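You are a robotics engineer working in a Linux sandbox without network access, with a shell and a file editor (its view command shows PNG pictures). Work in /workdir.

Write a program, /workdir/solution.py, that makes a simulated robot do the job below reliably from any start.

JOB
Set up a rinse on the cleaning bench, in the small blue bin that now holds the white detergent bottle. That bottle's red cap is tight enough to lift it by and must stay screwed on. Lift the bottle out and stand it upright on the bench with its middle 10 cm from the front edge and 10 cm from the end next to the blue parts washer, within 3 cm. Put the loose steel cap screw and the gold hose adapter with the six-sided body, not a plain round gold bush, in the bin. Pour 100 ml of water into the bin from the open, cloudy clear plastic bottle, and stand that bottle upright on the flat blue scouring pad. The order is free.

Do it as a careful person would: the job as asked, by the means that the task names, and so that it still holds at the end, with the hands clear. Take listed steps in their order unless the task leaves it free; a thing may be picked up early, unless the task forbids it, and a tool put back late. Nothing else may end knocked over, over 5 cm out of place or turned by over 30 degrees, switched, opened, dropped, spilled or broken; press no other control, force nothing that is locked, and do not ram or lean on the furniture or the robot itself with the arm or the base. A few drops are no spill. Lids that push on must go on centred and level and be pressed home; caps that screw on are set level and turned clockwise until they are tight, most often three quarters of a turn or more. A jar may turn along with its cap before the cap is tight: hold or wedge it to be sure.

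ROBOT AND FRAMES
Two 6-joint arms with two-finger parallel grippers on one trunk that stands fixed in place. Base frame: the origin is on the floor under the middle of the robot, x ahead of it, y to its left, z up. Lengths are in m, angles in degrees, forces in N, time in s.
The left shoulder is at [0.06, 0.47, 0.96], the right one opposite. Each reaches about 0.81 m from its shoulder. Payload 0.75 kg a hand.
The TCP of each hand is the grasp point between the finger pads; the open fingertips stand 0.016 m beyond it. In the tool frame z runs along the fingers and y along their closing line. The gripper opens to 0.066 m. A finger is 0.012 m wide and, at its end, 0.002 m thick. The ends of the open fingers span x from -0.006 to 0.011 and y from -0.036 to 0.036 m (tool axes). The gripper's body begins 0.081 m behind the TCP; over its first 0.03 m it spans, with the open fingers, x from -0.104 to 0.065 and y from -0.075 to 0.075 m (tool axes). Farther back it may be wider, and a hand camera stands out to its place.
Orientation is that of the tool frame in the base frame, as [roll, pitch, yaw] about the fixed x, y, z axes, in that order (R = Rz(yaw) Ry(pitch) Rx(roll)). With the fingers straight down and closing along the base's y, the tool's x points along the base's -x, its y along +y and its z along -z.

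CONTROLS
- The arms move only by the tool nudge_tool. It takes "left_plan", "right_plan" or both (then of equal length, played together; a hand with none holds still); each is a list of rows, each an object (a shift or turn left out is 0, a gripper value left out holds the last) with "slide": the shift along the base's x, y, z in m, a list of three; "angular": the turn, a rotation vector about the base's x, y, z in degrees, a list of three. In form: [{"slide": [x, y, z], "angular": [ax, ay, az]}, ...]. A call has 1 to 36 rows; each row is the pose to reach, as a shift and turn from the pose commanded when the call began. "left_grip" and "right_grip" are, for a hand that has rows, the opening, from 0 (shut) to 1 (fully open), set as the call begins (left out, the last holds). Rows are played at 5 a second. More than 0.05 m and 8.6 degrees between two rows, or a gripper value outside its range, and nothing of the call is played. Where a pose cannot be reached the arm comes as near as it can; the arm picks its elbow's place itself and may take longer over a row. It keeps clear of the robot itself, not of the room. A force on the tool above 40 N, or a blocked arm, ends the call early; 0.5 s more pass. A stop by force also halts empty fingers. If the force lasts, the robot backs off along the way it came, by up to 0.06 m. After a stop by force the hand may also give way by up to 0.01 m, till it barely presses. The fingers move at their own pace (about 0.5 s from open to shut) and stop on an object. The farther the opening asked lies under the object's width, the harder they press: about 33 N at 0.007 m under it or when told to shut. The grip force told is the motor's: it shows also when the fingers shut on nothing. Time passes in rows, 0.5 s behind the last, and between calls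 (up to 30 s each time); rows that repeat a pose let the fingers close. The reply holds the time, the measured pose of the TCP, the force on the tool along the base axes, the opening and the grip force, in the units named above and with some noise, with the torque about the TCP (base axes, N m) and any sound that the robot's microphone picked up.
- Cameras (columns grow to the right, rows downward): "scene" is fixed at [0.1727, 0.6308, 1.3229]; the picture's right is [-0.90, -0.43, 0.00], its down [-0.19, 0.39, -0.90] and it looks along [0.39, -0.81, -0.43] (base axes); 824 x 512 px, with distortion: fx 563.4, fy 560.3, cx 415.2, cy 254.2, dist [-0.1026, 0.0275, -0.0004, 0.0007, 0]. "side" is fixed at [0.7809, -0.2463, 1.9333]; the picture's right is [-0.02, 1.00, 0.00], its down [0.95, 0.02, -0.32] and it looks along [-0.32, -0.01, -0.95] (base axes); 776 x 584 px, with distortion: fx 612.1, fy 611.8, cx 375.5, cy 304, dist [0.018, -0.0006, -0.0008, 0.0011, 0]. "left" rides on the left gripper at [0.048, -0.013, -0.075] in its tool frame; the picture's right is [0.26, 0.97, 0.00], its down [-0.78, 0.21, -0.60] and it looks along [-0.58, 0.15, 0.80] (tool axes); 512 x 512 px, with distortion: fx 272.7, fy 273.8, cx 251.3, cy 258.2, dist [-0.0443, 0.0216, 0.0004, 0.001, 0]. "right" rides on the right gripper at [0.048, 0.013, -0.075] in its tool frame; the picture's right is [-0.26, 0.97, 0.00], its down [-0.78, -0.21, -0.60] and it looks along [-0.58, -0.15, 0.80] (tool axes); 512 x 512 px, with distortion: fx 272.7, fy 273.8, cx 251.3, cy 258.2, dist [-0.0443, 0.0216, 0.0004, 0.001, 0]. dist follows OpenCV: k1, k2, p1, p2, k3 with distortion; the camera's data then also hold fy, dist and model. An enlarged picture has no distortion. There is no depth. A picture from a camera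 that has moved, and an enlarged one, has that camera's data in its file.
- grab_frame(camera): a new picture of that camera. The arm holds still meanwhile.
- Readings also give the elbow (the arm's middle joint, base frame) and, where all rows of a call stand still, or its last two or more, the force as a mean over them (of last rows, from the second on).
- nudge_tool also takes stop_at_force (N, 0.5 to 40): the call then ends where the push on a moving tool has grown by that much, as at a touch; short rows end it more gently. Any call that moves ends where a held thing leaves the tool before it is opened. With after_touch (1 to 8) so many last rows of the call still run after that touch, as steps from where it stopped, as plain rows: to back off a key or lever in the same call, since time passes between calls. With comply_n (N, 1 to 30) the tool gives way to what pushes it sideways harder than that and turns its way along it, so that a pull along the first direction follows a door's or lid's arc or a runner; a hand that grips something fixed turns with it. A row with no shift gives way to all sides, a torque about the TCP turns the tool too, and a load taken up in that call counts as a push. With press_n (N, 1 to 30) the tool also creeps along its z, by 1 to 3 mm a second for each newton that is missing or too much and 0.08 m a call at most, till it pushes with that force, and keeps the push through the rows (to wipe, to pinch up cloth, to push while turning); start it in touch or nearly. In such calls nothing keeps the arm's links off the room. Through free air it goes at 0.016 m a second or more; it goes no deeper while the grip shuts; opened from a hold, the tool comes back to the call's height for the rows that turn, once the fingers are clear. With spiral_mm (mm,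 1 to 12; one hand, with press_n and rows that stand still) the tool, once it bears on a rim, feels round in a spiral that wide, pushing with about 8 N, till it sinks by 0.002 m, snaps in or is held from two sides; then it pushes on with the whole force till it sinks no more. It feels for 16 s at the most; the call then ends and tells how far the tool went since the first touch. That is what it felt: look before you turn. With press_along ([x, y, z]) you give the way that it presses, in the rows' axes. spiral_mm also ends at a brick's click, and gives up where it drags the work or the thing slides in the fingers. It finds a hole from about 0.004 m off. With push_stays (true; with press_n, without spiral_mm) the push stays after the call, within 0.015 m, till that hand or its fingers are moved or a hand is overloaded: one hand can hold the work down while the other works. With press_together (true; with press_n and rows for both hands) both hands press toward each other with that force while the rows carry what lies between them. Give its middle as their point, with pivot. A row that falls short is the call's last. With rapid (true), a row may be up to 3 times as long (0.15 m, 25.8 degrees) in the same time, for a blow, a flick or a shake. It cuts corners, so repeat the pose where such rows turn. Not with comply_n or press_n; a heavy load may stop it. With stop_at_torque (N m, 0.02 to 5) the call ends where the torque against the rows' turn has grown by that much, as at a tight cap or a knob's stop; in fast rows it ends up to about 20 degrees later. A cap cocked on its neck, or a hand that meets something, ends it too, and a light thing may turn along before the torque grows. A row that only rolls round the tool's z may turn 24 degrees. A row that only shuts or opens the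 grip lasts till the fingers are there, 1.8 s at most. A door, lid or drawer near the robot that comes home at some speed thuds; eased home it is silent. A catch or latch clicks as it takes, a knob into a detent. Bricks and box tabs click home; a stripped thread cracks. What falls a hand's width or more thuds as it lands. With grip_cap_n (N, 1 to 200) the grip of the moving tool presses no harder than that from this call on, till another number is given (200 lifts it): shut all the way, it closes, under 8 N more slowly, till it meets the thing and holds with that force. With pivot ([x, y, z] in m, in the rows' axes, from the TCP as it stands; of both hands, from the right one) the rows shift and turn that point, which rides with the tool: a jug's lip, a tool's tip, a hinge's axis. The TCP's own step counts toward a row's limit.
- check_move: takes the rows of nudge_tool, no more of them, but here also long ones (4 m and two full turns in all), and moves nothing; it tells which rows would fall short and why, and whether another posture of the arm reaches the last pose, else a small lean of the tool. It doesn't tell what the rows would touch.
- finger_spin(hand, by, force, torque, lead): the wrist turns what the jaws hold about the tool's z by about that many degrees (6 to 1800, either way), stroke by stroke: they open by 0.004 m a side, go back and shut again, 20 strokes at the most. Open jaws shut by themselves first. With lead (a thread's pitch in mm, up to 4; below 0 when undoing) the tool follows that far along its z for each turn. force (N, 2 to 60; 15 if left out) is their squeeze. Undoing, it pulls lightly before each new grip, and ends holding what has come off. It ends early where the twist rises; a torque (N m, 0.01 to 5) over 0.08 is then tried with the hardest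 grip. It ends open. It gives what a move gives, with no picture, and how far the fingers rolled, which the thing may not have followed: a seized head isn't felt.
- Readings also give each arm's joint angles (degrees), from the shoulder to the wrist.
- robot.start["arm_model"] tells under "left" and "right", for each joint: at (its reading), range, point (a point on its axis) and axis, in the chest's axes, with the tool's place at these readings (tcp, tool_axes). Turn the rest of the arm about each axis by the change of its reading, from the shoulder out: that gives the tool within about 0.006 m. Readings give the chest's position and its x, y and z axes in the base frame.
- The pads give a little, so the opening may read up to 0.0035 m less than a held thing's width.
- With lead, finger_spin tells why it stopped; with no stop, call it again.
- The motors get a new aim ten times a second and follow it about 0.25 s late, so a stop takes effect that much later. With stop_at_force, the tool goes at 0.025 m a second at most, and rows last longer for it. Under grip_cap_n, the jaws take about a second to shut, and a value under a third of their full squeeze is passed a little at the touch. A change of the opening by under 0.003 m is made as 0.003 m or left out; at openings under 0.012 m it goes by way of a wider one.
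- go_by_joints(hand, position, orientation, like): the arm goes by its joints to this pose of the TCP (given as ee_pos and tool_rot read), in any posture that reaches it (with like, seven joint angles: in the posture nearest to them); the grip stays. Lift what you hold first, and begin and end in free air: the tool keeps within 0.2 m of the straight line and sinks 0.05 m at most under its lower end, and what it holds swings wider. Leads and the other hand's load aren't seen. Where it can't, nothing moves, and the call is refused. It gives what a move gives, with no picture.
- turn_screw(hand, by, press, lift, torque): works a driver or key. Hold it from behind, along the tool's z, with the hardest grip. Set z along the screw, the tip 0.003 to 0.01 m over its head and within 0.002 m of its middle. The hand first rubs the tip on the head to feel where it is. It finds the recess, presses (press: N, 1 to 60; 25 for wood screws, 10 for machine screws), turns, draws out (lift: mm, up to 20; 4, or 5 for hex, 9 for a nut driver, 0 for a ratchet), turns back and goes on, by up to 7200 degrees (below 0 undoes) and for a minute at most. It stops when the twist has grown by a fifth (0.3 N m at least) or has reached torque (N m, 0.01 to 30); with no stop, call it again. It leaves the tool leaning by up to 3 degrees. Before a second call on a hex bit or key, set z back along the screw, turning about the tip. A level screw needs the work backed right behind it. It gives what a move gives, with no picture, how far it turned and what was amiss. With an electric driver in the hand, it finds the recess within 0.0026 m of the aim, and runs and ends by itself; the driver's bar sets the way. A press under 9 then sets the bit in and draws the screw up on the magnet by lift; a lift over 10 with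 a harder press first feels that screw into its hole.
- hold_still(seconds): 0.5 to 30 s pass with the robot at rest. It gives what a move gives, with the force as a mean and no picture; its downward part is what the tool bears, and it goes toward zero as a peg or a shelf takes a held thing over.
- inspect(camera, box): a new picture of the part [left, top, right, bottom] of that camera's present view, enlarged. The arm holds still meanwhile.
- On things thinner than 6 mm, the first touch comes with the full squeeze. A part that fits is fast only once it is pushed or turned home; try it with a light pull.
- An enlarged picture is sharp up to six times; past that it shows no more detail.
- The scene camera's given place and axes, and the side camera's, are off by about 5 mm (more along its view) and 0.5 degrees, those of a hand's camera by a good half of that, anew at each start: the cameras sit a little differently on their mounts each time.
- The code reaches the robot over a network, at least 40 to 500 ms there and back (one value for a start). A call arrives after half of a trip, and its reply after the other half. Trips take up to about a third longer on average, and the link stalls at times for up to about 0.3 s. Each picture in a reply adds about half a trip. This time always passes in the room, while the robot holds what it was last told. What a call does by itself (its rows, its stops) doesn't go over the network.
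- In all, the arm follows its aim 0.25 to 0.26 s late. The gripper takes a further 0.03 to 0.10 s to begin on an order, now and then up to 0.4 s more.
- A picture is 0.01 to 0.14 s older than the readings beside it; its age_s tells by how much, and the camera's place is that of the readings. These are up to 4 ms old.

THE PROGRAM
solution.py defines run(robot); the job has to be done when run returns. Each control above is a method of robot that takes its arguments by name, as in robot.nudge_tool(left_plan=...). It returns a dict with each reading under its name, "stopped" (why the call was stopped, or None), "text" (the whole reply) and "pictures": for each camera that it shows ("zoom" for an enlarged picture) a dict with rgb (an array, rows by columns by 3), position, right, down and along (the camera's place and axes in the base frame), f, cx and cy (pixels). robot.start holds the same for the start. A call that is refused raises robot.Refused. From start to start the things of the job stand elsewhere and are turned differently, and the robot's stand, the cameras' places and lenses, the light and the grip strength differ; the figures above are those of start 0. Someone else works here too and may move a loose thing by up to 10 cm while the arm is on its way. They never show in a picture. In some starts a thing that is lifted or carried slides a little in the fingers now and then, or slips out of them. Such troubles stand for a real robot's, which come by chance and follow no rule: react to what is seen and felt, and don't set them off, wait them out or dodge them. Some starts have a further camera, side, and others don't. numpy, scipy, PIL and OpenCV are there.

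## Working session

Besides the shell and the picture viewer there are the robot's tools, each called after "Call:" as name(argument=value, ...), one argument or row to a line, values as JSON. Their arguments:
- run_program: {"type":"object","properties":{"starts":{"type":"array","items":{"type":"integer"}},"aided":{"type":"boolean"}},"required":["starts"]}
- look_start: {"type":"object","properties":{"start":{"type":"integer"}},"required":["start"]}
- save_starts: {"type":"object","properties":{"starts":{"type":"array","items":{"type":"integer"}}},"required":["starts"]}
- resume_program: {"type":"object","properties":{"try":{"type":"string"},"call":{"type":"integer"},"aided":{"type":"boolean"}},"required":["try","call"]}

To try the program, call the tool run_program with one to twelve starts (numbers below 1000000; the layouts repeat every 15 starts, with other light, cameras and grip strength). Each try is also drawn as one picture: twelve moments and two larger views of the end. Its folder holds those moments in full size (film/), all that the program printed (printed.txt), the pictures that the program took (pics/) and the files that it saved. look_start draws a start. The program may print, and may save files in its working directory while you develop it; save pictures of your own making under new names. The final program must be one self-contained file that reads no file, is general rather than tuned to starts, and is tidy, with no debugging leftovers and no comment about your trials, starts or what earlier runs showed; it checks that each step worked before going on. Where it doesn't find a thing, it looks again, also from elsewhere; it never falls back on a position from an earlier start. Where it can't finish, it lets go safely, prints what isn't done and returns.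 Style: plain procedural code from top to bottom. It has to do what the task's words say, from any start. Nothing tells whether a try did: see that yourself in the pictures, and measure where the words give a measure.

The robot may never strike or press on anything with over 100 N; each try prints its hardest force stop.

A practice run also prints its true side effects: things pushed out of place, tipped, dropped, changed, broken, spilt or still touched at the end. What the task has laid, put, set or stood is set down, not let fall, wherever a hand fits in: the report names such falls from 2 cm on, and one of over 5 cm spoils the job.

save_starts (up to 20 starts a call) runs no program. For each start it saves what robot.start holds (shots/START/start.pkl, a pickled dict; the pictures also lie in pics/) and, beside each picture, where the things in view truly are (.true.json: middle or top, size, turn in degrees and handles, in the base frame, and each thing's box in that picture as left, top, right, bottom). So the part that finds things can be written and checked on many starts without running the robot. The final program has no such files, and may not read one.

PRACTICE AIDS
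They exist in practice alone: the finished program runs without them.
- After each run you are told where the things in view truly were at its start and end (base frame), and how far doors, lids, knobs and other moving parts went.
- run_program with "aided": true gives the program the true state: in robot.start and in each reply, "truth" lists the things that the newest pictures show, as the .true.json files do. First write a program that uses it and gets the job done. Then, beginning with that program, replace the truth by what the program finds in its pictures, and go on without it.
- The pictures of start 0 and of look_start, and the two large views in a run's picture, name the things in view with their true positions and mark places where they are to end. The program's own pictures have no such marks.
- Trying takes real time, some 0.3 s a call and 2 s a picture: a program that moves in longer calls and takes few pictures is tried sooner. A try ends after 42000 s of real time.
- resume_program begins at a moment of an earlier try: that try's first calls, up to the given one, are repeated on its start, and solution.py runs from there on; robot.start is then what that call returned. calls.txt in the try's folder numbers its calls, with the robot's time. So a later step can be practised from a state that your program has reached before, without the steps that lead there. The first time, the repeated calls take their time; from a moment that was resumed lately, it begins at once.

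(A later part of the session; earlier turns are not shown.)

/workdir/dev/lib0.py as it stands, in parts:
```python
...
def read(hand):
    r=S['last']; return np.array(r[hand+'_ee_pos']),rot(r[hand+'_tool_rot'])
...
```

View /workdir/dev/m1.png

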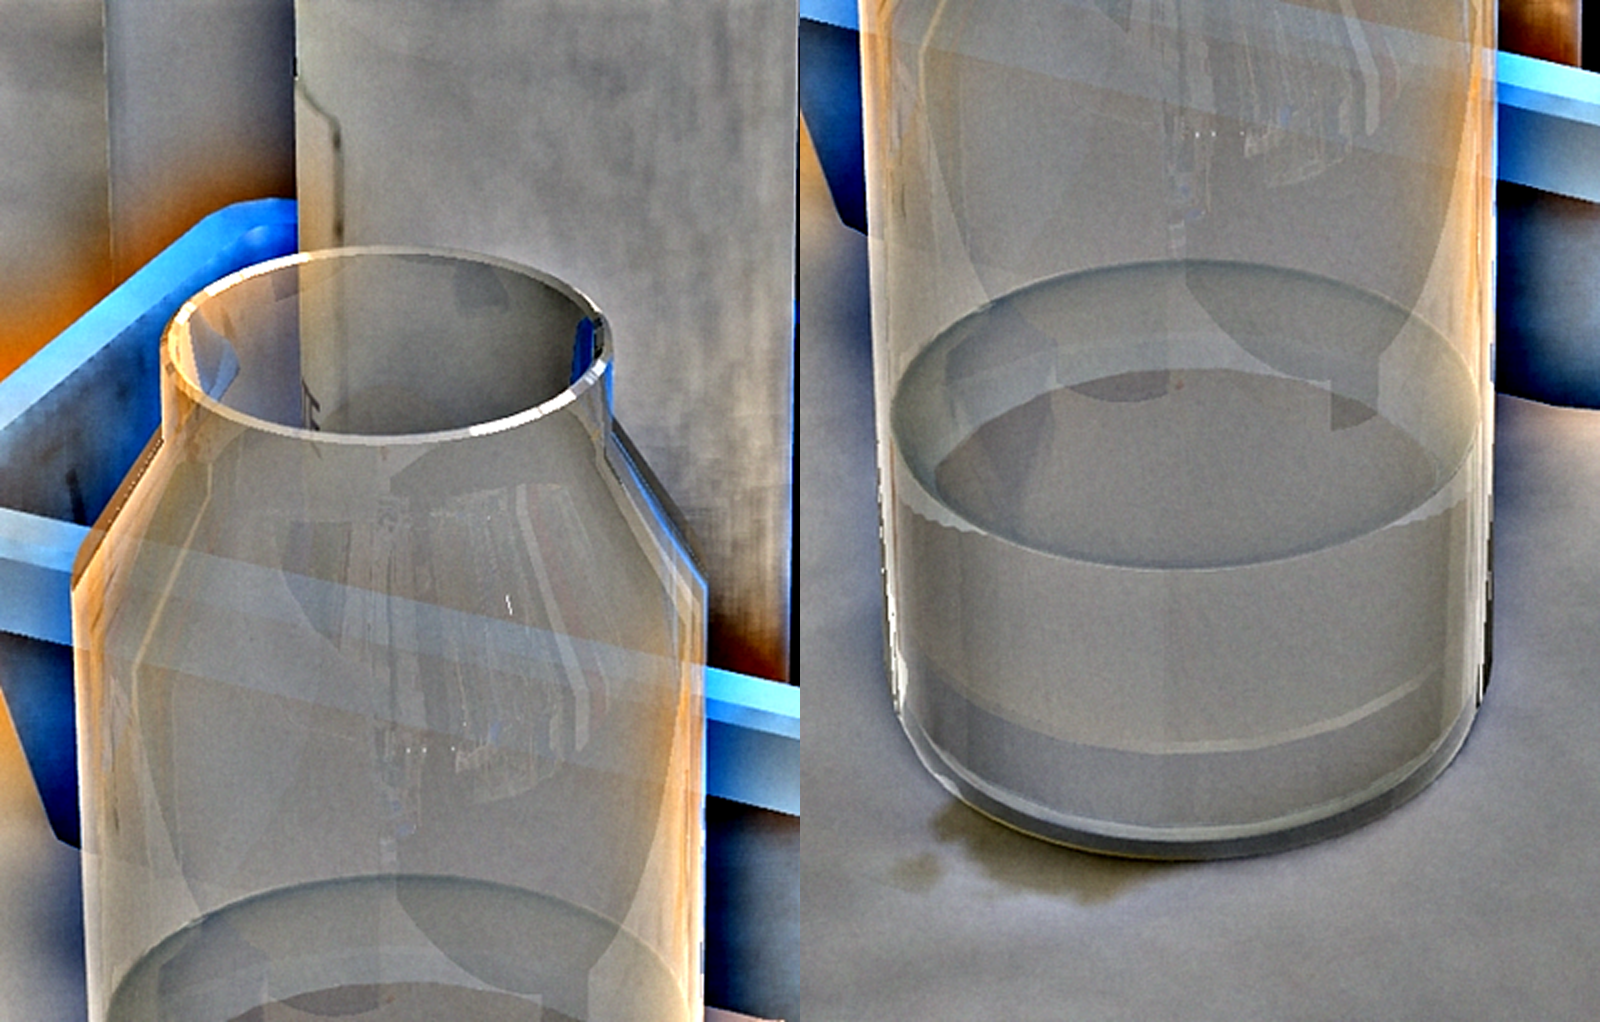

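```bash
cd /workdir; cat > dev/vis0.py <<'E'
import numpy as np, cv2
from scipy.spatial.transform import Rotation as Rot
BENCH=0.82
def turn(v): return Rot.from_rotvec(v).as_matrix()
def ring(r,z,n=32):
    a=np.arange(n)*2*np.pi/n
    return np.c_[r*np.cos(a),r*np.sin(a),np.full(n,z)]
def lathe(*profile,n=32): return np.vstack([ring(r,z,n) for r,z in profile])
def slab(length,width,corner,z):
    a=(np.arange(24)+0.5)*np.pi/12
    return np.c_[np.sign(np.cos(a))*(length/2-corner)+corner*np.cos(a),np.sign(np.sin(a))*(width/2-corner)+corner*np.sin(a),np.full(24,z)]
def project(pic,X):
    c=(np.asarray(X)-pic['position'])@pic['axes']
    z=np.maximum(c[...,2],1e-3); x,y=np.clip(c[...,0]/z,-3,3),np.clip(c[...,1]/z,-3,3)
    k1,k2,p1,p2=pic['dist'][:4]; r=x*x+y*y; s=1+k1*r+k2*r*r
    return np.stack([pic['cx']+pic['f']*(x*s+2*p1*x*y+p2*(r+2*x*x)),pic['cy']+pic['fy']*(y*s+p1*(r+2*y*y)+2*p2*x*y)],-1)
def prep(raw):
    pic=dict(raw); pic['axes']=np.c_[raw['right'],raw['down'],raw['along']]
    pic.setdefault('fy',raw['f']); pic.setdefault('dist',np.zeros(5))
    pic['log']=np.log(raw['rgb'].astype(np.float32)+12)
    return pic
def sample(im,uv):
    uv=uv.astype(np.float32); f=uv.reshape(-1,uv.shape[-2],2)
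    return cv2.remap(im,f,None,cv2.INTER_LINEAR,borderMode=cv2.BORDER_REPLICATE).reshape(uv.shape[:-1]+im.shape[2:])
def outline(pic,shape,pos,R,piece=10.0,m=5):
    loops=[]
    for P in shape['parts']:
        uv=project(pic,P@R.T+pos).astype(np.float32); i=cv2.convexHull(uv,returnPoints=False)[:,0]; loops.append((P[i],uv[i]))
    hulls=[uv for _,uv in loops]
    loops+= [(P,project(pic,P@R.T+pos)) for P in shape.get('lines',[])]
    X,N=[],[]
    for k,(P,uv) in enumerate(loops):
        P,uv=np.vstack([P,P[:1]]),np.vstack([uv,uv[:1]])
        s=np.r_[0,np.cumsum(np.linalg.norm(np.diff(uv,axis=0),axis=1))]
        n=int(np.clip(s[-1]/piece,6,200)); t=(np.arange(n*m)+0.5)*s[-1]/(n*m)
        j=np.clip(np.searchsorted(s,t)-1,0,len(s)-2); w=((t-s[j])/(s[j+1]-s[j]+1e-9))[:,None]
        x=(P[j]*(1-w)+P[j+1]*w).reshape(n,m,3); d=uv[j+1]-uv[j]; d=d/(np.linalg.norm(d,axis=1,keepdims=True)+1e-9)
        nn=np.c_[d[:,1],-d[:,0]].reshape(n,m,2); q=project(pic,x@R.T+pos)
        keep=np.ones(n,bool)
        if k<len(hulls):
            for o,h in enumerate(hulls):
                if o!=k: keep&=np.array([cv2.pointPolygonTest(h,tuple(map(float,a)),True)<-0.3 for a in q[:,m//2]+nn[:,m//2]])
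        X.append(x[keep]); N.append(nn[keep])
    return np.concatenate(X),np.concatenate(N)
def profiles(pic,uv,n,reach,tint,blur=1.0):
    t=np.arange(-reach-1,reach+2)
    g=pic.setdefault(('blur',blur),None)
    if g is None: g=pic[('blur',blur)]=cv2.GaussianBlur(pic['log'],(0,0),blur)
    v=sample(g,uv[:,:,None]+t[:,None]*n[:,:,None]).mean(1)
    d=(v[:,:-2]-v[:,2:])/2
    return np.linalg.norm(d,axis=-1) if tint is None else np.maximum(d@np.asarray(tint),0)
E
cat > dev/shapefit.py <<'E'
import pickle,sys
sys.path.insert(0,'dev')
from vis0 import *
L=pickle.load(open('runs/005_start0/log.pkl','rb'))['log']
def gfit(pics,make,p0,sig,pos,yaw,tint,reaches=(40,20,10,5,4,3,3,3)):
    p0=np.array(p0,float); k=len(p0); n=len(pics); u=np.zeros(k+3*n)
    S=np.r_[sig,np.tile([0.01]*3,n)]; R=turn([0,0,np.radians(yaw)])
    for it,reach in enumerate(reaches):
        JJ,DD,WW=[],[],[]
        for c,pic in enumerate(pics):
            def model(u): x=u*S; return make(p0+x[:k]),pos+x[k+3*c:k+3*c+3]
            sh,po=model(u); X,N=outline(pic,sh,po,R,piece=14); uv=project(pic,X@R.T+po)
            ok=(uv>5).all((1,2))&(uv<np.array(pic['rgb'].shape[1::-1])-5).all((1,2)); X,N,uv=X[ok],N[ok],uv[ok]
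            E=profiles(pic,uv,N,reach,tint,1.0 if reach<8 else 2.0); E=E*np.exp(-0.5*(np.arange(-reach,reach+1)/reach)**2)
            j=np.clip(E.argmax(1),1,2*reach-1); i=np.arange(len(E)); a,b,cc=E[i,j-1],E[i,j],E[i,j+1]
            d=j-reach+np.clip(0.5*(a-cc)/(a-2*b+cc-1e-9),-1,1)
            allp=np.vstack(sh['parts']+sh.get('lines',[])); J=np.zeros((len(X),len(u)))
            # move samples with the nearest chord of model vertices
            mid=X[:,2]; A=allp[None]-mid[:,None]; An=A/(np.linalg.norm(A,axis=2,keepdims=True)+1e-9); i0=np.linalg.norm(A,axis=2).argmin(1)
            i1=np.einsum('nkc,nc->nk',An,An[i,i0]).argmin(1); l0=np.linalg.norm(A[i,i0],axis=1); l1=np.linalg.norm(A[i,i1],axis=1); w=(l0/(l0+l1+1e-9))[:,None]
            for q in range(len(u)):
                v=u.copy(); v[q]+=0.01; s2,p2=model(v); dp=np.vstack(s2['parts']+s2.get('lines',[]))-allp
                J[:,q]=((project(pic,(mid+dp[i0]*(1-w)+dp[i1]*w)@R.T+p2)-uv[:,2])*N[:,2]).sum(1)/0.01
            if it<2: J[:,:k]=0
            JJ.append(J);DD.append(d);WW.append(b/(b+0.01))
        J,d,w0=np.vstack(JJ),np.concatenate(DD),np.concatenate(WW); du=np.zeros(len(u))
        for s in (reach,reach/2,reach/4,max(reach/8,0.6),max(reach/8,0.6)):
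            w=w0/(1+((J@du-d)/s)**2)**2; du=np.linalg.solve(J.T@(J*w[:,None])+np.eye(len(u)),J.T@(w*d)-u)
        u+=du
    x=u*S; print(np.round(p0+x[:k],4),'shift',np.round(x[k:]*1000,1),'inl',(abs(J@du-d)<1).mean().round(2))
    out=[]
    for c,pic in enumerate(pics):
        sh=make(p0+x[:k]); po=pos+x[k+3*c:k+3*c+3]; X,N=outline(pic,sh,po,R,piece=14); uv=project(pic,X@R.T+po); im=pic['rgb'].copy()
        for a in uv[:,2]: cv2.circle(im,(int(a[0]*16),int(a[1]*16)),20,(255,0,255),-1,cv2.LINE_AA,4)
        lo=np.maximum(uv.reshape(-1,2).min(0)-20,0).astype(int); hi=(uv.reshape(-1,2).max(0)+20).astype(int); im=im[lo[1]:hi[1],lo[0]:hi[0]]
        out.append(cv2.resize(im,(int(im.shape[1]*380/im.shape[0]),380)))
    return out
P=lambda *i:[prep(L[k]['pic']) for k in i]
if __name__=='__main__':
  o=[]
  jar=lambda p:dict(parts=[lathe((p[0],0),(0.04,p[1]),(0.04,p[2]),(p[3],p[4])),lathe((p[3],p[4]),(p[3],0.142))],lines=[ring(p[3],0.142)])
  o+=gfit(P(4,8,9,6),jar,[0.037,0.005,0.105,0.028,0.131],[0.002]*5,np.array([0.51,-0.026,0.82]),0,None,(24,12,8,5,4,3,3,3))
  bin_=lambda p:dict(parts=[np.vstack([slab(0.17,0.125,p[0],p[1]),slab(0.17,0.125,p[0],p[2]),slab(0.17-p[7],0.125-p[7],p[0],0.06)]),np.vstack([slab(p[3],p[4],0.012,0.046),slab(p[5],p[6],0.012,0)])])
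  o+=gfit(P(5,7,4,8),bin_,[0.014,0.046,0.057,0.15,0.105,0.13,0.085,0.004],[0.004]*8,np.array([0.55,-0.156,0.82]),0,[-1,0,1])[:2]
  cap=lambda p:dict(parts=[lathe((p[0],p[3]),(p[0],p[1]),(p[2],0.209))])
  o+=gfit(P(12,5,7),cap,[0.0205,0.207,0.019,0.193],[0.0003,0.002,0.002,0.001],np.array([0.55,-0.156,0.82]),0,[1,-.5,-.5],(50,20,10,5,4,3,3))[:1]
  ad=lambda p:dict(parts=[lathe((0.0155,0),(0.0155,p[0]),n=6),lathe((p[1],p[0]),(p[1],p[2]),(p[3],0.038),n=16)])
  o+=gfit(P(10,11),ad,[0.011,0.009,0.031,0.006],[0.002]*4,np.array([0.413,-0.146,0.82]),33,[1,0,-1])[:1]
  rows=[np.hstack(o[:4]),np.hstack(o[4:])]; W=max(r.shape[1] for r in rows)
  cv2.imwrite('dev/m1.png',np.vstack([np.pad(r,((0,0),(0,W-r.shape[1]),(0,0))) for r in rows])[:,:,::-1])
E
python3 dev/shapefit.py
```

```text
[0.0349 0.0083 0.1088 0.0271 0.1313] shift [ 0.5  0.5  3.9 -0.   1.6  4.4  0.2  1.   0.5 -4.7 -3.7 -9.1] inl 0.79
[0.0129 0.0458 0.0575 0.1516 0.1066 0.1335 0.0882 0.0036] shift [-0.1  1.9  4.5 -1.2 -6.8  1.8 -0.1  1.9  4.3 -0.   1.7  4.2] inl 0.81
[0.0207 0.2071 0.0188 0.1938] shift [-1.1  4.4  5.4  1.1 -0.2  3.9 -2.1 -5.6 -1.8] inl 0.94
[0.0103 0.0102 0.0303 0.0065] shift [ 2.5 -5.6  0.4  2.5 -5.6  0.3] inl 1.0
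```

View /workdir/dev/m1.png

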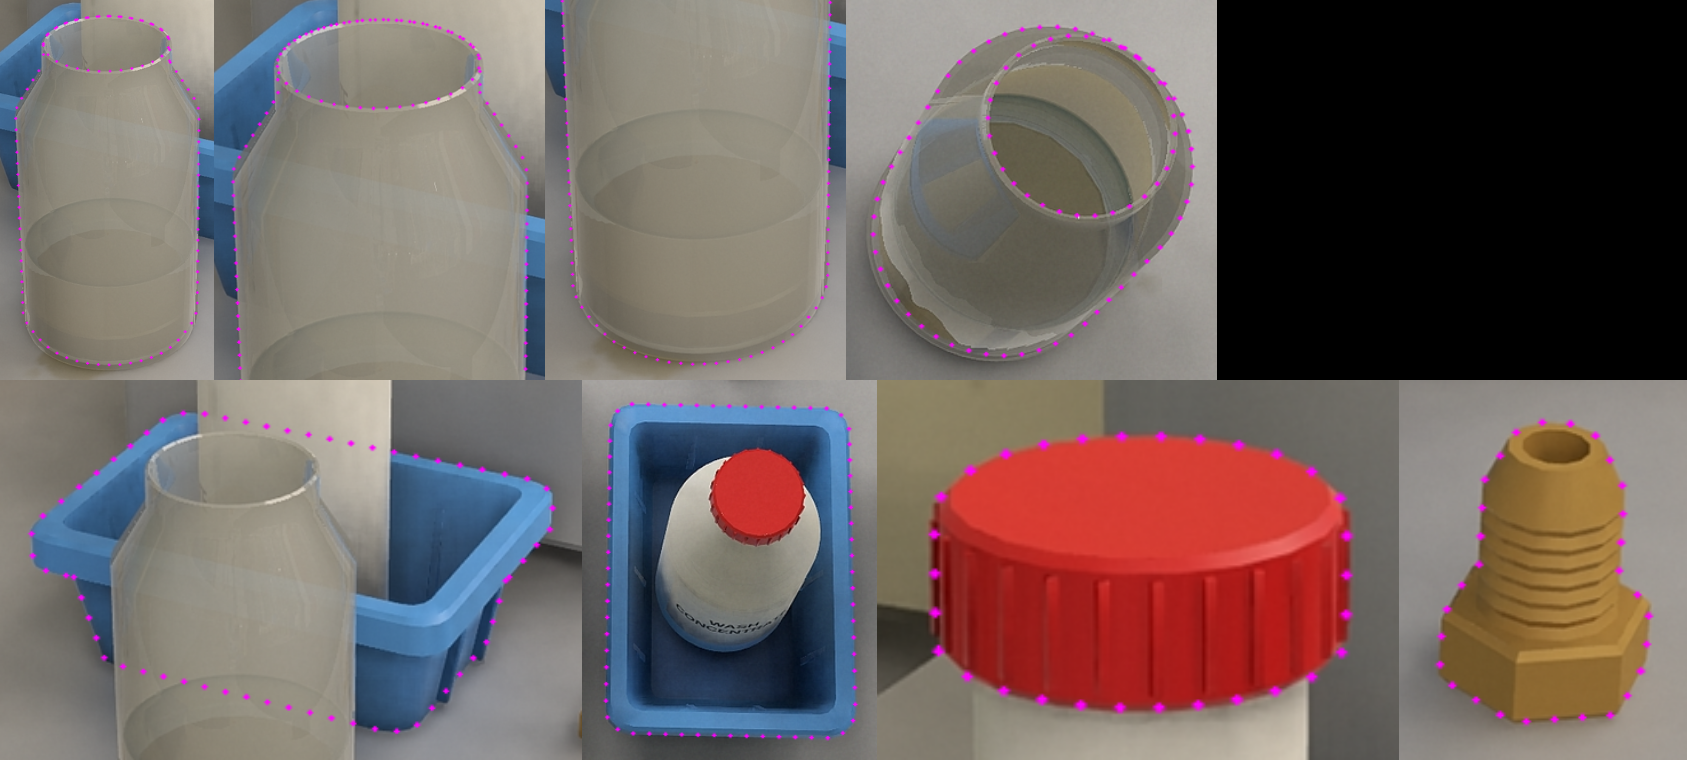

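```bash
cd /workdir; mkdir -p src; cat > src/10_head.py <<'E'
import itertools

import cv2
import numpy as np
from scipy.spatial.transform import Rotation

UP = np.array([0.0, 0.0, 1.0])
BENCH = 0.82
E
cat > src/20_shapes.py <<'E'


# ------------------------------------------------------------------ shapes

def turn(vector):
    return Rotation.from_rotvec(vector).as_matrix()


def yawed(degrees):
    return turn(UP * np.radians(degrees))


def heading(axes):
    return np.degrees(np.arctan2(axes[1, 0], axes[0, 0]))


def unit(vector):
    return vector / (np.linalg.norm(vector, axis=-1, keepdims=True) + 1e-12)


def ring(radius, z, sides=32):
    a = np.arange(sides) * 2 * np.pi / sides
    return np.c_[radius * np.cos(a), radius * np.sin(a), np.full(sides, z)]


def lathe(*profile, sides=32):
    return np.vstack([ring(radius, z, sides) for radius, z in profile])


def lying(points, height):
    return points[:, [2, 0, 1]] + UP * height


def oblong(length, width, corner, *heights):
    a = (np.arange(24) + 0.5) * np.pi / 12
    x = np.sign(np.cos(a)) * (length / 2 - corner) + corner * np.cos(a)
    y = np.sign(np.sin(a)) * (width / 2 - corner) + corner * np.sin(a)
    return np.vstack([np.c_[x, y, np.full(24, z)] for z in heights])


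# A tint weighs the colour channels so that the inside of an outline exceeds the outside.
RED, BLUE, GOLD = (1.0, -0.5, -0.5), (-1.0, 0.0, 1.0), (1.0, 0.0, -1.0)

# Each thing, from the middle of its foot: convex solids with their tints, further visible
# edges, and the turn in degrees after which it looks the same (0 for round things).
SHAPES = {
    "detergent": dict(
        solids=[(lathe((0.0205, 0.1935), (0.0205, 0.207), (0.0188, 0.209)), RED),
                (lathe((0.0165, 0.175), (0.0165, 0.1935)), None),
                (lathe((0.032, 0.003), (0.0355, 0.008), (0.0355, 0.144), (0.0165, 0.178)), None)],
        edges=[], period=0),
    "water bottle": dict(
        solids=[(lathe((0.036, 0.0), (0.04, 0.007), (0.04, 0.1085), (0.0277, 0.131)), None),
                (lathe((0.0277, 0.131), (0.0277, 0.142)), None)],
        edges=[ring(0.0272, 0.142)], period=0),
    "bin": dict(
        solids=[(np.vstack([oblong(0.17, 0.125, 0.013, 0.046, 0.0575), oblong(0.1665, 0.1215, 0.013, 0.06)]), BLUE),
                (np.vstack([oblong(0.152, 0.107, 0.012, 0.046), oblong(0.133, 0.088, 0.012, 0.0)]), BLUE)],
        edges=[], period=180),
    "pad": dict(solids=[(oblong(0.15, 0.1, 0.006, 0.001, 0.008), BLUE)], edges=[], period=180),
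    "adapter": dict(
        solids=[(lathe((0.0155, 0.0), (0.0155, 0.0103), sides=6), GOLD),
                (lathe((0.0102, 0.0103), (0.0102, 0.0303), (0.0065, 0.038), sides=16), GOLD)],
        edges=[], period=60),
    "screw": dict(
        solids=[(lying(lathe((0.009, -0.023), (0.009, -0.011), sides=16), 0.009), None),
                (lying(lathe((0.0065, -0.011), (0.006, 0.023), sides=16), 0.009), None)],
        edges=[], period=360),
    "bath": dict(
        solids=[(oblong(0.24, 0.3, 0.006, 0.012, 0.1), None), (lathe((0.11, 0.1), (0.11, 0.16)), None)],
        edges=[ring(0.11, 0.16)], period=0),
}
E
cat > src/30_vision.py <<'E'


# ------------------------------------------------------------------ pictures

def view_of(picture):
    """A picture with its camera's data, ready for measuring."""
    return dict(rgb=picture["rgb"], log=np.log(picture["rgb"].astype(np.float32) + 12), cache={},
                position=np.array(picture["position"], float),
                axes=np.c_[picture["right"], picture["down"], picture["along"]],
                focal=np.array([picture["f"], picture.get("fy", picture["f"])]),
                centre=np.array([picture["cx"], picture["cy"]]),
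                dist=picture.get("dist", np.zeros(5)),
                size=np.array(picture["rgb"].shape[1::-1]))


def project(view, points):
    local = (points - view["position"]) @ view["axes"]
    xy = np.clip(local[..., :2] / np.maximum(local[..., 2:], 1e-3), -3, 3)
    x, y = xy[..., 0], xy[..., 1]
    k1, k2, p1, p2 = view["dist"][:4]
    r = x * x + y * y
    scale = 1 + k1 * r + k2 * r * r
    bent = np.stack([x * scale + 2 * p1 * x * y + p2 * (r + 2 * x * x),
                     y * scale + p1 * (r + 2 * y * y) + 2 * p2 * x * y], -1)
    return view["centre"] + view["focal"] * bent


def sample(image, pixels):
    flat = pixels.astype(np.float32).reshape(-1, pixels.shape[-2], 2)
    values = cv2.remap(image, flat, None, cv2.INTER_LINEAR, borderMode=cv2.BORDER_REPLICATE)
    return values.reshape(pixels.shape[:-1] + image.shape[2:])


def blurred(view, sigma):
    if sigma not in view["cache"]:
        view["cache"][sigma] = cv2.GaussianBlur(view["log"], (0, 0), sigma)
    return view["cache"][sigma]


def open_to_view(view, pixels):
    """Which pixels lie in the picture and not on the robot, which is black."""
    if "open" not in view["cache"]:
        smooth = cv2.blur(view["rgb"], (3, 3)).astype(np.float32)
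        high, low = smooth.max(2), smooth.min(2)
        black = (high < 0.42 * np.percentile(high, 80)) & (high - low < 0.3 * high + 6)
        black = cv2.morphologyEx(black.astype(np.uint8), cv2.MORPH_OPEN, np.ones((5, 5), np.uint8))
        free = 1 - cv2.dilate(black, np.ones((9, 9), np.uint8))
        free[:3] = free[-3:] = free[:, :3] = free[:, -3:] = 0
        view["cache"]["open"] = free.astype(np.float32)
    return sample(view["cache"]["open"], pixels) > 0.5


def within(hull, pixels, margin=0.0):
    """Which pixels lie inside a convex outline that is grown by the margin."""
    along = unit(np.roll(hull, -1, 0) - hull)
    outward = np.c_[along[:, 1], -along[:, 0]]
    return (pixels @ outward.T - (hull * outward).sum(1)).max(-1) < margin


def placed(thing, points):
    return points @ thing["axes"].T + thing["foot"]


def hulls(view, thing):
    """For each solid of a thing, the corners of its silhouette in space and in the picture."""
    result = []
    for points, _ in SHAPES[thing["kind"]]["solids"]:
        points = placed(thing, points)
        pixels = project(view, points)
        order = cv2.convexHull(pixels.astype(np.float32), returnPoints=False)[:, 0]
        result.append((points[order], pixels[order]))
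    return result


def outline(view, thing, piece, others=()):
    """The visible outline cut into short pieces: five points each, their normals, and the tints."""
    shape = SHAPES[thing["kind"]]
    own = hulls(view, thing)
    tints = [tint for _, tint in shape["solids"]] + [None] * len(shape["edges"])
    loops = own + [(placed(thing, edge), project(view, placed(thing, edge))) for edge in shape["edges"]]
    distance = np.linalg.norm((thing["foot"] - view["position"])[:2])
    in_front = [hull for other in others for _, hull in hulls(view, other)
                if other["kind"] not in ("pad", "bench") and (other["foot"] - view["position"]) @ view["axes"][:, 2] > 0
                and (thing["kind"] == "bench" or np.linalg.norm((other["foot"] - view["position"])[:2]) < distance + 0.02)]
    pieces = []
    for index, ((points, pixels), tint) in enumerate(zip(loops, tints)):
        points, pixels = np.vstack([points, points[:1]]), np.vstack([pixels, pixels[:1]])
        run = np.r_[0, np.cumsum(np.linalg.norm(np.diff(pixels, axis=0), axis=1))] + 1e-9
        count = int(np.clip(run[-1] / piece, 6, 160))
        at = (np.arange(count * 5) + 0.5) * run[-1] / (count * 5)
        side = np.clip(np.searchsorted(run, at) - 1, 0, len(run) - 2)
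        share = ((at - run[side]) / (run[side + 1] - run[side] + 1e-9))[:, None]
        along = points[side + 1] - points[side]
        spots = points[side] + share * along
        seen = project(view, spots)
        tangent = unit(project(view, spots + 1e-4 * unit(along)) - seen)
        normals = np.c_[tangent[:, 1], -tangent[:, 0]].reshape(count, 5, 2)
        middles = seen.reshape(count, 5, 2)[:, 2] + normals[:, 2]
        keep = np.ones(count, bool)
        for other, (_, hull) in enumerate(own):
            if index < len(own) and other != index and (tint is None or tints[other] is not None):
                keep &= ~within(hull, middles, 0.3)
        for hull in in_front:
            keep &= ~within(hull, middles, 3.0)
        pieces.append((spots.reshape(count, 5, 3)[keep], normals[keep], np.tile(tint or (0.0, 0.0, 0.0), (keep.sum(), 1))))
    return [np.concatenate(part) for part in zip(*pieces)]


def strength(step, tints):
    """How clearly colour steps across an outline (inside less outside) mark an edge, from 0 to 1."""
    tinted = np.maximum((step * tints).sum(-1), 0) / 0.06
    plain = np.sqrt((step * step).sum(-1)) / 0.02
    return np.where(tints.any(-1), tinted, plain)


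def span(view, thing):
    """The side, in pixels, of a square as large as the thing appears."""
    pixels = np.vstack([hull for _, hull in hulls(view, thing)]).astype(np.float32)
    return np.sqrt(cv2.contourArea(cv2.convexHull(pixels))) + 1


def rate(view, thing, shifts, sigma, others=()):
    """How well the picture shows the thing's outline when it is shifted by each of the shifts."""
    points, normals, tints = outline(view, thing, max(span(view, thing) / 9, 3.0), others)
    if len(points) < 5:
        return np.zeros(len(shifts))
    pixels = project(view, points[:, 2] + shifts[:, None])
    normal, tangent = normals[:, 2] * sigma, normals[:, 2, ::-1] * [-sigma, sigma]
    image = blurred(view, sigma)
    across = strength(sample(image, pixels - normal) - sample(image, pixels + normal), tints)
    along = sample(image, pixels - tangent) - sample(image, pixels + tangent)
    along = np.maximum(strength(along, tints), strength(-along, tints))
    value = across ** 2 / (across ** 2 + 6 * along ** 2 + 1.5)
    seen = open_to_view(view, pixels)
    weight = np.where(tints.any(1), 3.0, 1.0)
    return np.where(seen, value, 0.25) @ weight / weight.sum()


def fit(view, things, spread, reach, others=()):
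    """Pull the camera and the things onto the edges in the picture.

    spread holds the camera's uncertainty (m, degrees), each thing's "doubt" its own (three shifts,
    three turns). Returns the corrected view and things; a thing's "support" is the share of its
    outline that lies on an edge.
    """
    pivot = view.get("pivot", view["position"])
    sigma = np.array([[spread[0]] * 3 + [spread[1]] * 3] + [thing["doubt"] for thing in things], float)
    sigma[:, 3:] = np.radians(sigma[:, 3:])
    state = np.zeros(sigma.size)
    reaches = [reach] + [r for r in (24, 12, 6) if r < reach] + [4, 3, 3]
    for stage, reach in enumerate(reaches + [3]):
        moves = state.reshape(-1, 6) * sigma
        swing = turn(moves[0, 3:])
        now = dict(view, position=pivot + moves[0, :3] + swing @ (view["position"] - pivot), axes=swing @ view["axes"],
                   pivot=pivot + moves[0, :3], shift=moves[0, :3], swing=swing)
        fitted = [dict(thing, foot=thing["foot"] + move[:3], axes=turn(move[3:]) @ thing["axes"], support=0.0, seen=0.0)
                  for thing, move in zip(things, moves[1:])]
        rows, misses, weights = [np.zeros((0, state.size))], [np.zeros(0)], [np.zeros(0)]
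        for index, thing in enumerate(fitted):
            rest = [other for other in fitted if other is not thing] + list(others)
            points, normals, tints = outline(now, thing, np.clip(span(now, thing) / 12, 4, 14), rest)
            if len(points) < 4:
                continue
            pixels = project(now, points)
            seen = open_to_view(now, pixels).all(1)
            thing["seen"] = seen.mean()
            if seen.sum() < 4:
                continue
            points, normals, tints, pixels = points[seen], normals[seen], tints[seen], pixels[seen]
            miss, clear = nearest_edges(now, pixels, normals, tints, int(reach))
            thing["support"] = float(np.mean(clear * np.exp(-(miss / 1.6) ** 2)))
            middle = points[:, 2]
            slope = np.stack([((project(now, middle + 1e-4 * axis) - pixels[:, 2]) * normals[:, 2]).sum(1) / 1e-4
                              for axis in np.eye(3)], 1)
            row = np.zeros((len(middle), len(sigma), 6))
            row[:, 0] = -np.c_[slope, np.cross(middle - now["pivot"], slope)]
            row[:, index + 1] = np.c_[slope, np.cross(middle - thing["foot"], slope)]
            rows.append((row * sigma).reshape(len(middle), -1))
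            misses.append(miss)
            weights.append(clear)
        if stage == len(reaches):
            return now, fitted
        rows, misses, weights = np.vstack(rows), np.concatenate(misses), np.concatenate(weights)
        step = np.zeros(state.size)
        for scale in np.maximum(reach / np.array([1, 2, 3, 4, 4]), 1.2):
            weight = weights / (1 + ((rows @ step - misses) / scale) ** 2) ** 2 / max(1.0, reach / 4) ** 2
            step = np.linalg.solve(rows.T @ (rows * weight[:, None]) + np.eye(state.size), rows.T @ (weight * misses) - state)
        state += step


def nearest_edges(view, pixels, normals, tints, reach):
    """For each piece of an outline, how far outward its edge lies and how clear that edge is."""
    offsets = np.arange(-reach - 2, reach + 3)
    values = sample(blurred(view, 0.8 if reach < 8 else 1.6), pixels[:, :, None] + offsets[:, None] * normals[:, :, None]).mean(1)
    profile = strength(values[:, :-2] - values[:, 2:], tints[:, None])
    before, peak, after = profile[:, :-2], profile[:, 1:-1], profile[:, 2:]
    offsets = offsets[2:-2]
    clear = peak ** 2 / (peak ** 2 + 0.6) * ((peak >= before) & (peak > after))
    best = (clear * np.sqrt(peak) * np.exp(-(offsets / reach) ** 2)).argmax(1)[:, None]
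    before, peak, after, clear = [np.take_along_axis(a, best, 1)[:, 0] for a in (before, peak, after, clear)]
    return offsets[best[:, 0]] + np.clip(0.5 * (before - after) / (before - 2 * peak + after - 1e-9), -0.5, 0.5), clear


def grid(low, high, step):
    counts = np.maximum(np.ceil((np.array(high) - low) / step), 1).astype(int)
    axes = [a + (np.arange(n) + 0.5) * (b - a) / n for a, b, n in zip(low, high, counts)]
    return np.stack(np.meshgrid(*axes, indexing="ij"), -1).reshape(-1, len(axes))


def search(view, kind, low, high, spread, others=(), yaws=None, count=5):
    """Look for a thing standing on the bench within a rectangle. Returns the best finds first."""
    period = SHAPES[kind]["period"]
    if yaws is None:
        yaws = np.arange(0, period, 10 if period == 180 else 20) if period else [0]
    tiles = grid(low, high, 0.09)
    half = (tiles[0] - low)
    trials = []
    for tile, yaw in itertools.product(tiles, yaws):
        thing = dict(kind=kind, foot=np.r_[tile, BENCH], axes=yawed(yaw), doubt=[0.03, 0.03, 0, 0, 0, 10 * bool(period)])
        ray = thing["foot"] - view["position"]
        if ray @ view["axes"][:, 2] < 0.03 or np.abs(project(view, thing["foot"]) / view["size"] - 0.5).max() > 0.9:
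            continue
        sigma = float(2 ** np.clip(np.round(np.log2(span(view, thing) / 40)), 0, 3))
        shifts = grid(np.r_[-half, 0], np.r_[half, 0], 1.6 * sigma * np.linalg.norm(ray) / view["focal"][0])
        scores = rate(view, thing, shifts, sigma, others)
        trials.append((scores.max(), dict(thing, foot=thing["foot"] + shifts[scores.argmax()]), sigma))
    finds, tried = [], []
    for _, thing, sigma in sorted(trials, key=lambda trial: -trial[0]):
        if sum(np.linalg.norm(thing["foot"] - foot) < 0.012 for foot in tried) >= 2:
            continue
        tried.append(thing["foot"])
        corrected, (found,) = fit(view, [thing], spread, 4 * sigma, others)
        found["score"] = float(rate(corrected, found, np.zeros((1, 3)), max(sigma / 2, 1.0), others)[0])
        finds.append((corrected, found))
        if len(finds) == count:
            break
    return sorted(finds, key=lambda find: -find[1]["score"])
E
cat > dev/common.py <<'E'
import glob,pickle,json,sys,time
src=''.join(open(f).read() for f in sorted(glob.glob('/workdir/src/[0-9]*.py')))
exec(compile(src,'sol','exec'))
np.set_printoptions(precision=4,suppress=True,linewidth=170)
NAMES={'detergent':'detergent bottle','water bottle':'catch bottle','bin':'parts bin','pad':'scouring pad','adapter':'hose adapter','screw':'kit screw'}
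def truth_things(lst):
    T={t['name']:t for t in lst}; out={}
    for k,n in NAMES.items():
        if n in T: out[k]=dict(kind=k,foot=np.r_[T[n]['centre'][:2],BENCH],axes=yawed(T[n]['yaw']+(90 if k=='bin' else 0)),doubt=[0]*6)
    if 'cleaning bench top' in T:
        t=T['cleaning bench top']['top']; out['bench']=dict(kind='bench',foot=np.array([t[0]-0.17,t[1]+0.2,BENCH]),axes=np.eye(3),doubt=[0]*6)
    return out
def shot(i):
    s=pickle.load(open(f'/workdir/shots/{i}/start.pkl','rb')); lst=[]
    for f in glob.glob(f'/workdir/shots/{i}/pics/*.true.json'): lst+=json.load(open(f))['things']
    return s,truth_things(lst)
def draw(view,things,im=None,col=(255,0,255),sc=1,others=()):
    if im is None: im=cv2.resize(view['rgb'],None,fx=sc,fy=sc,interpolation=cv2.INTER_CUBIC)
    for t in things:
        p,n,_=outline(view,t,7/sc,[o for o in list(things)+list(others) if o is not t])
        for a in (project(view,p[:,2])+.5)*sc-.5:
            if abs(a).max()<4000: cv2.circle(im,(int(a[0]*16),int(a[1]*16)),14,col,-1,cv2.LINE_AA,4)
    return im
def sheet(ims,cols,H,path='/workdir/dev/m1.png'):
    ims=[cv2.resize(i,(max(1,int(i.shape[1]*H/i.shape[0])),H),interpolation=cv2.INTER_AREA) for i in ims]
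    rows=[np.hstack(ims[k:k+cols]) for k in range(0,len(ims),cols)]; W=max(r.shape[1] for r in rows)
    cv2.imwrite(path,np.vstack([np.pad(r,((0,0),(0,W-r.shape[1]),(0,0))) for r in rows])[:,:,::-1])
def dyaw(a,b):
    p=SHAPES[a['kind']]['period']
    return 0 if not p else (heading(a['axes'])-heading(b['axes'])+p/2)%p-p/2
E
cat > dev/t_scene.py <<'E'
exec(open('/workdir/dev/common.py').read())
for i in range(int(sys.argv[1]),int(sys.argv[2])):
    s,T=shot(i); v=view_of(s['pictures']['scene']); got=[]; line=f'{i:2d}'; t0=time.time()
    for k in ('detergent','pad','bin','water bottle','adapter'):
        F=search(v,k,[0.27,-0.3],[0.8,0.33],(0.005,0.5),got); f=F[0][1]; got.append(f)
        e=(f['foot']-T[k]['foot'])[:2]*1000
        alt=[g['score'] for _,g in F if np.linalg.norm(g['foot']-f['foot'])>0.03]
        line+=f" |{k[:3]} {e[0]:4.0f}{e[1]:5.0f}{dyaw(f,T[k]):4.0f} {f['score']:.2f}/{max(alt+[0]):.2f}"+('!' if np.hypot(*e)>25 else '')
    print(line,f'{time.time()-t0:.0f}s',flush=True)
E
OMP_NUM_THREADS=1 python3 dev/t_scene.py 0 12
```

```text
 0 |det    0    3   0 0.72/0.32 |pad   10   -6  -0 0.92/0.60 |bin   -1    3   1 0.67/0.40 |wat    2    0   0 0.66/0.37 |ada    6  -16   6 0.81/0.00 6s
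 1 |det   -5   16   0 0.68/0.28 |pad    2   -3   0 0.91/0.62 |bin   -2    7   0 0.65/0.50 |wat   91 -338   0 0.66/0.55! |ada   -3  -20  -0 0.80/0.00 8s
 2 |det    9    6   0 0.73/0.31 |pad   10  -16   1 0.93/0.67 |bin   11   -6   1 0.72/0.56 |wat   64 -215   0 0.54/0.53! |ada    9  -24  -1 0.81/0.48! 6s
 3 |det   -9    5   0 0.67/0.29 |pad   -6  -21  -1 0.91/0.49 |bin   -9    4   0 0.44/0.34 |wat   -7   37   0 0.48/0.48! |ada   -8  -16  -2 0.80/0.47 7s
 4 |det   -3   18   0 0.79/0.75 |pad    4   -8   1 0.86/0.53 |bin   -0    3  -1 0.66/0.00 |wat    2   -1   0 0.64/0.50 |ada    2  -16  -6 0.83/0.41 8s
 5 |det   10   18   0 0.60/0.45 |pad    4   -7   0 0.91/0.44 |bin   32  -22  86 0.39/0.35! |wat   -2  -35   0 0.63/0.54! |ada   -2  -19   4 0.81/0.00 8s
 6 |det    8  -13   0 0.68/0.34 |pad    9  -13   0 0.92/0.56 |bin    1   -1   1 0.58/0.38 |wat    6   -5   0 0.72/0.52 |ada    7  -20  -5 0.82/0.29 7s
 7 |det    6   20   0 0.72/0.36 |pad   -3   -7  -0 0.90/0.66 |bin    0    4  -0 0.56/0.34 |wat   -0    2   0 0.72/0.41 |ada  -11  -14  -1 0.84/0.45 7s
 8 |det   -2  -16   0 0.69/0.66 |pad  -39 -392   8 0.63/0.54! |bin   24  -31  88 0.51/0.41! |wat   -3  -14   0 0.54/0.52 |ada  -11  -22   7 0.80/0.48 8s
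 9 |det  -19   27   0 0.72/0.67! |pad   13   16   0 0.89/0.57 |bin    2   17  -0 0.69/0.00 |wat   87   -9   0 0.45/0.44! |ada   16   12  -7 0.83/0.30 8s
10 |det    1    7   0 0.73/0.31 |pad    4  -18  -1 0.92/0.60 |bin    2   -3   0 0.62/0.44 |wat    3   16   0 0.56/0.50 |ada    1  -10  -2 0.75/0.49 7s
11 |det   15   36   0 0.62/0.40! |pad   -4    3   0 0.91/0.42 |bin    3    8   1 0.53/0.35 |wat    7   21   0 0.62/0.46 |ada   -2    3  -4 0.84/0.37 7s
```

```bash
cd /workdir; cat > src/40_arm.py <<'E'


# ------------------------------------------------------------------ arm geometry

SHOULDER = {"left": np.array([0.06, 0.47, 0.96]), "right": np.array([0.06, -0.47, 0.96])}
UPPER_ARM, FOREARM, HAND, ELBOW_OFFSET = 0.3059, 0.30, 0.20, 11.31


def aim(yaw, pitch, roll=0.0):
    """Tool axes for fingers that point to the yaw and so many degrees below level."""
    return Rotation.from_euler("ZYZ", [yaw, 90 + pitch, roll], degrees=True).as_matrix()


def bearing(hand, point):
    away = np.asarray(point)[..., :2] - SHOULDER[hand][:2]
    return np.degrees(np.arctan2(away[..., 1], away[..., 0]))


def level(yaw):
    return yawed(yaw)[:, 0]


def postures(hand, points, axes, bend):
    """Elbows, wrists and joint angles for tool poses; bend is +1 with the wrist bent down, -1 up."""
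    wrists = points - HAND * axes[:, :, 2]
    arm = wrists - SHOULDER[hand]
    length = np.clip(np.linalg.norm(arm, axis=1), 0.05, UPPER_ARM + FOREARM - 1e-4)
    azimuth = np.arctan2(arm[:, 1], arm[:, 0])
    rise = np.arctan2(arm[:, 2], np.hypot(arm[:, 0], arm[:, 1]))
    upper = rise + np.arccos((length ** 2 + UPPER_ARM ** 2 - FOREARM ** 2) / (2 * length * UPPER_ARM))
    lower = rise - np.arccos((length ** 2 + FOREARM ** 2 - UPPER_ARM ** 2) / (2 * length * FOREARM))
    elbows = SHOULDER[hand] + UPPER_ARM * np.c_[np.cos(upper) * np.cos(azimuth), np.cos(upper) * np.sin(azimuth), np.sin(upper)]
    local = Rotation.from_euler("ZY", np.c_[azimuth, np.pi / 2 - lower]).as_matrix().transpose(0, 2, 1) @ axes
    twist = np.arctan2(bend * local[:, 1, 2], bend * local[:, 0, 2])
    flex = bend * np.arccos(np.clip(local[:, 2, 2], -1, 1))
    roll = np.arctan2(bend * local[:, 2, 1], -bend * local[:, 2, 0])
    side = 1 if hand == "right" else -1
    lean = np.pi / 2 - upper - np.radians(ELBOW_OFFSET)
    joints = np.c_[side * azimuth, lean, 0 * lean, np.pi / 2 - lower - lean, side * twist, flex, side * roll]
    return elbows, wrists, np.degrees(joints)


def trace(hand, poses, stride, sweep):
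    """Tool poses along straight lines through the poses, at most a stride (m) and a sweep (degrees) apart."""
    points, axes = [poses[0][0][None]], [poses[0][1][None]]
    for (start, start_axes), (end, end_axes) in zip(poses, poses[1:]):
        first, last = yawed(-bearing(hand, start)) @ start_axes, yawed(-bearing(hand, end)) @ end_axes
        change = Rotation.from_matrix(last @ first.T).as_rotvec()
        angle = np.degrees(np.linalg.norm(change)) + abs(bearing(hand, end) - bearing(hand, start))
        count = int(np.ceil(max(np.linalg.norm(end - start) / stride, angle / sweep, 1)))
        share = np.arange(1, count + 1)[:, None] / count
        points.append(start + share * (end - start))
        axes.append(turn(np.radians(bearing(hand, points[-1]))[:, None] * UP) @ turn(share * change) @ first)
    return np.vstack(points), np.vstack(axes)
E
cat > dev/explib.py <<'E'

import pickle
S={'cmd':{}, 'log':[]}
def read(hand):
    r=S['last']; return np.array(r[hand+'_ee_pos']),Rotation.from_euler('xyz',r[hand+'_tool_rot'],degrees=True).as_matrix()
def report(hand,p,R,r):
    m,M=read(hand)
    print(hand[0],p.round(3),'err',((m-p)*1000).round(),Rotation.from_matrix(M@R.T).as_rotvec(degrees=True).round(1),'q',np.round(r[hand+'_joint angles']).astype(int),'F',np.round(r[hand+'_ft_force']),r[hand+'_width'],r[hand+'_finger_force'],[l for l in r['text'].split('\n') if not l.startswith(('left','right','chest','clock')) or 'short' in l])
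def go(hand,p,R,stride=0.03,sweep=6.0,grip=None,**kw):
    p=np.asarray(p,float); P,A=trace(hand,[S['cmd'][hand],(p,R)],stride,sweep); P,A=P[1:],A[1:]
    for i in range(0,len(P),36):
        a,B=S['cmd'][hand]
        rows=[{'slide':(q-a).tolist(),'angular':Rotation.from_matrix(Q@B.T).as_rotvec(degrees=True).tolist()} for q,Q in zip(P[i:i+36],A[i:i+36])]
        args={hand+'_plan':rows}
        if grip is not None: args[hand+'_grip']=grip
        r=S['robot'].nudge_tool(**args,**kw); S['last']=r; S['cmd'][hand]=(P[i:i+36][-1],A[i:i+36][-1])
        if r['stopped']: S['cmd'][hand]=read(hand); break
    report(hand,p,R,r)
    if not r['stopped'] and np.linalg.norm(read(hand)[0]-p)>0.035: end(); raise SystemExit
    return r
def joints(hand,p,R,bend):
    p=np.asarray(p,float); q=postures(hand,p[None],R[None],bend)[2][0]
    r=S['robot'].go_by_joints(hand=hand,position=p.tolist(),orientation=Rotation.from_matrix(R).as_euler('xyz',degrees=True).tolist(),like=q.tolist()); S['last']=r; S['cmd'][hand]=(p,R); print('joints',q.round()); report(hand,p,R,r)
def note(tag,cam,p,r): S['log'].append(dict(tag=tag,cam=cam,pic=p,read={k:v for k,v in S['last'].items() if k not in('pictures','text')},truth=r.get('truth'))); return p
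def snap(cam,tag):
    r=S['robot'].grab_frame(camera=cam); return note(tag,cam,r['pictures'][cam],r)
def zoom(cam,X,tag,mag=6):
    v=view_of(S['robot'].start['pictures'][cam]); c=project(v,np.asarray(X)); b=v['size']/mag/2; c=np.clip(c,b,v['size']-b)
    r=S['robot'].inspect(camera=cam,box=[int(a) for a in np.r_[c-b,c+b]]); note(tag,cam,r['pictures']['zoom'],r)
def begin(robot):
    S['robot']=robot; S['last']=robot.start
    for h in SHOULDER: S['cmd'][h]=read(h)
    return {t['name']:t for t in robot.start.get('truth',[])}
def rad(h,q,pitch,off=0,roll=0): q=np.asarray(q,float); return q,aim(bearing(h,q)+off,pitch,roll)
def pol(h,az,r,z): return np.r_[(SHOULDER[h]+r*level(az))[:2],z]
def end(): pickle.dump(dict(log=S['log'],start=S['robot'].start),open('log.pkl','wb'))
E
cat > dev/exp2.py <<'E'
def run(robot):
    T=begin(robot)
    C=np.array(T['catch bottle']['centre']); B=np.array(T['parts bin']['centre']); cap=np.array(T['detergent bottle cap']['centre'])
    for h in ('left','right'):
        go(h,*rad(h,pol(h,bearing(h,S['cmd'][h][0]),0.3,1.15),70))
    h='right'; go(h,*rad(h,pol(h,15,0.3,1.15),70))
    h='left'; go(h,*rad(h,pol(h,-85,0.3,1.15),70))
    snap('scene','full'); zoom('scene',B+[0,0.08,0.05],'zone',2.0)
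    for az,r,z,pt in ((-48,0.28,1.12,85),(-45,0.32,1.17,60),(-45,0.42,1.12,55)):
        go(h,*rad(h,pol(h,az,r,z),pt)); snap(h,'survey')
    go(h,*rad(h,pol(h,-85,0.3,1.15),70))
    h='right'
    for az,r,z,pt in ((45,0.36,1.17,65),(55,0.45,1.12,70),(45,0.45,1.1,80),(bearing(h,B),0.5,1.17,60)):
        go(h,*rad(h,pol(h,az,r,z),pt)); snap(h,'survey')
    for d,z in ((0.12,0.1),(0.07,0.06),(0.03,0.035)):
        go(h,*rad(h,cap-level(bearing(h,cap)-15)*d+UP*z,30,-15)); snap(h,'cap')
    go(h,*rad(h,pol(h,bearing(h,B),0.45,1.17),60)); go(h,*rad(h,pol(h,15,0.3,1.15),70))
    h='left'; N=np.r_[C[:2],0.96]
    go(h,*rad(h,pol(h,-65,0.42,1.12),50))
    joints(h,N-level(-10)*0.14+UP*0.1,aim(-10,15),-1); snap(h,'jar')
    for d,z,yaw in ((0.14,0,-10),(0.1,0,-25),(0.07,0,-10),(0.045,0,-10)):
        go(h,N-level(yaw)*d+UP*z,aim(yaw,0)); snap(h,'jar')
    end()
E
cat src/10* src/20* src/30* src/40* dev/explib.py dev/exp2.py > solution.py
python3 - <<'E'
exec(open('/workdir/dev/common.py').read())
L=pickle.load(open('runs/005_start0/log.pkl','rb'))['log']
for i in (0,13,20,23,28):
    e=L[i];h=e['cam'];r=e['read']
    print(postures(h,np.array([r[h+'_ee_pos']]),Rotation.from_euler('xyz',[r[h+'_tool_rot']],degrees=True).as_matrix(),1)[2][0].round(1),r[h+'_joint angles'])
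E
```

```text
[ 73.8 -16.2  -0.   95.5   1.6  81.6  -1.1] [73.8, -16.2, 0.0, 95.5, 1.6, 81.5, -1.1]
[ 33.6 -14.   -0.   92.7  -1.2  71.6   1. ] [33.6, -13.9, 0.0, 92.7, -1.2, 71.6, 0.9]
[49.6 18.9  0.  96.4 -0.4 54.   0.3] [49.6, 19.0, 0.0, 96.3, -0.3, 54.0, 0.2]
[47.2 -3.4 -0.  94.9  2.4 49.9 -2.1] [47.3, -3.3, 0.0, 94.8, 2.3, 49.9, -2.0]
[ 47.3  11.7   0.   99.9  23.7   4.1 -23.8] [47.3, 11.9, 0.0, 99.7, 22.7, 4.2, -22.8]
```

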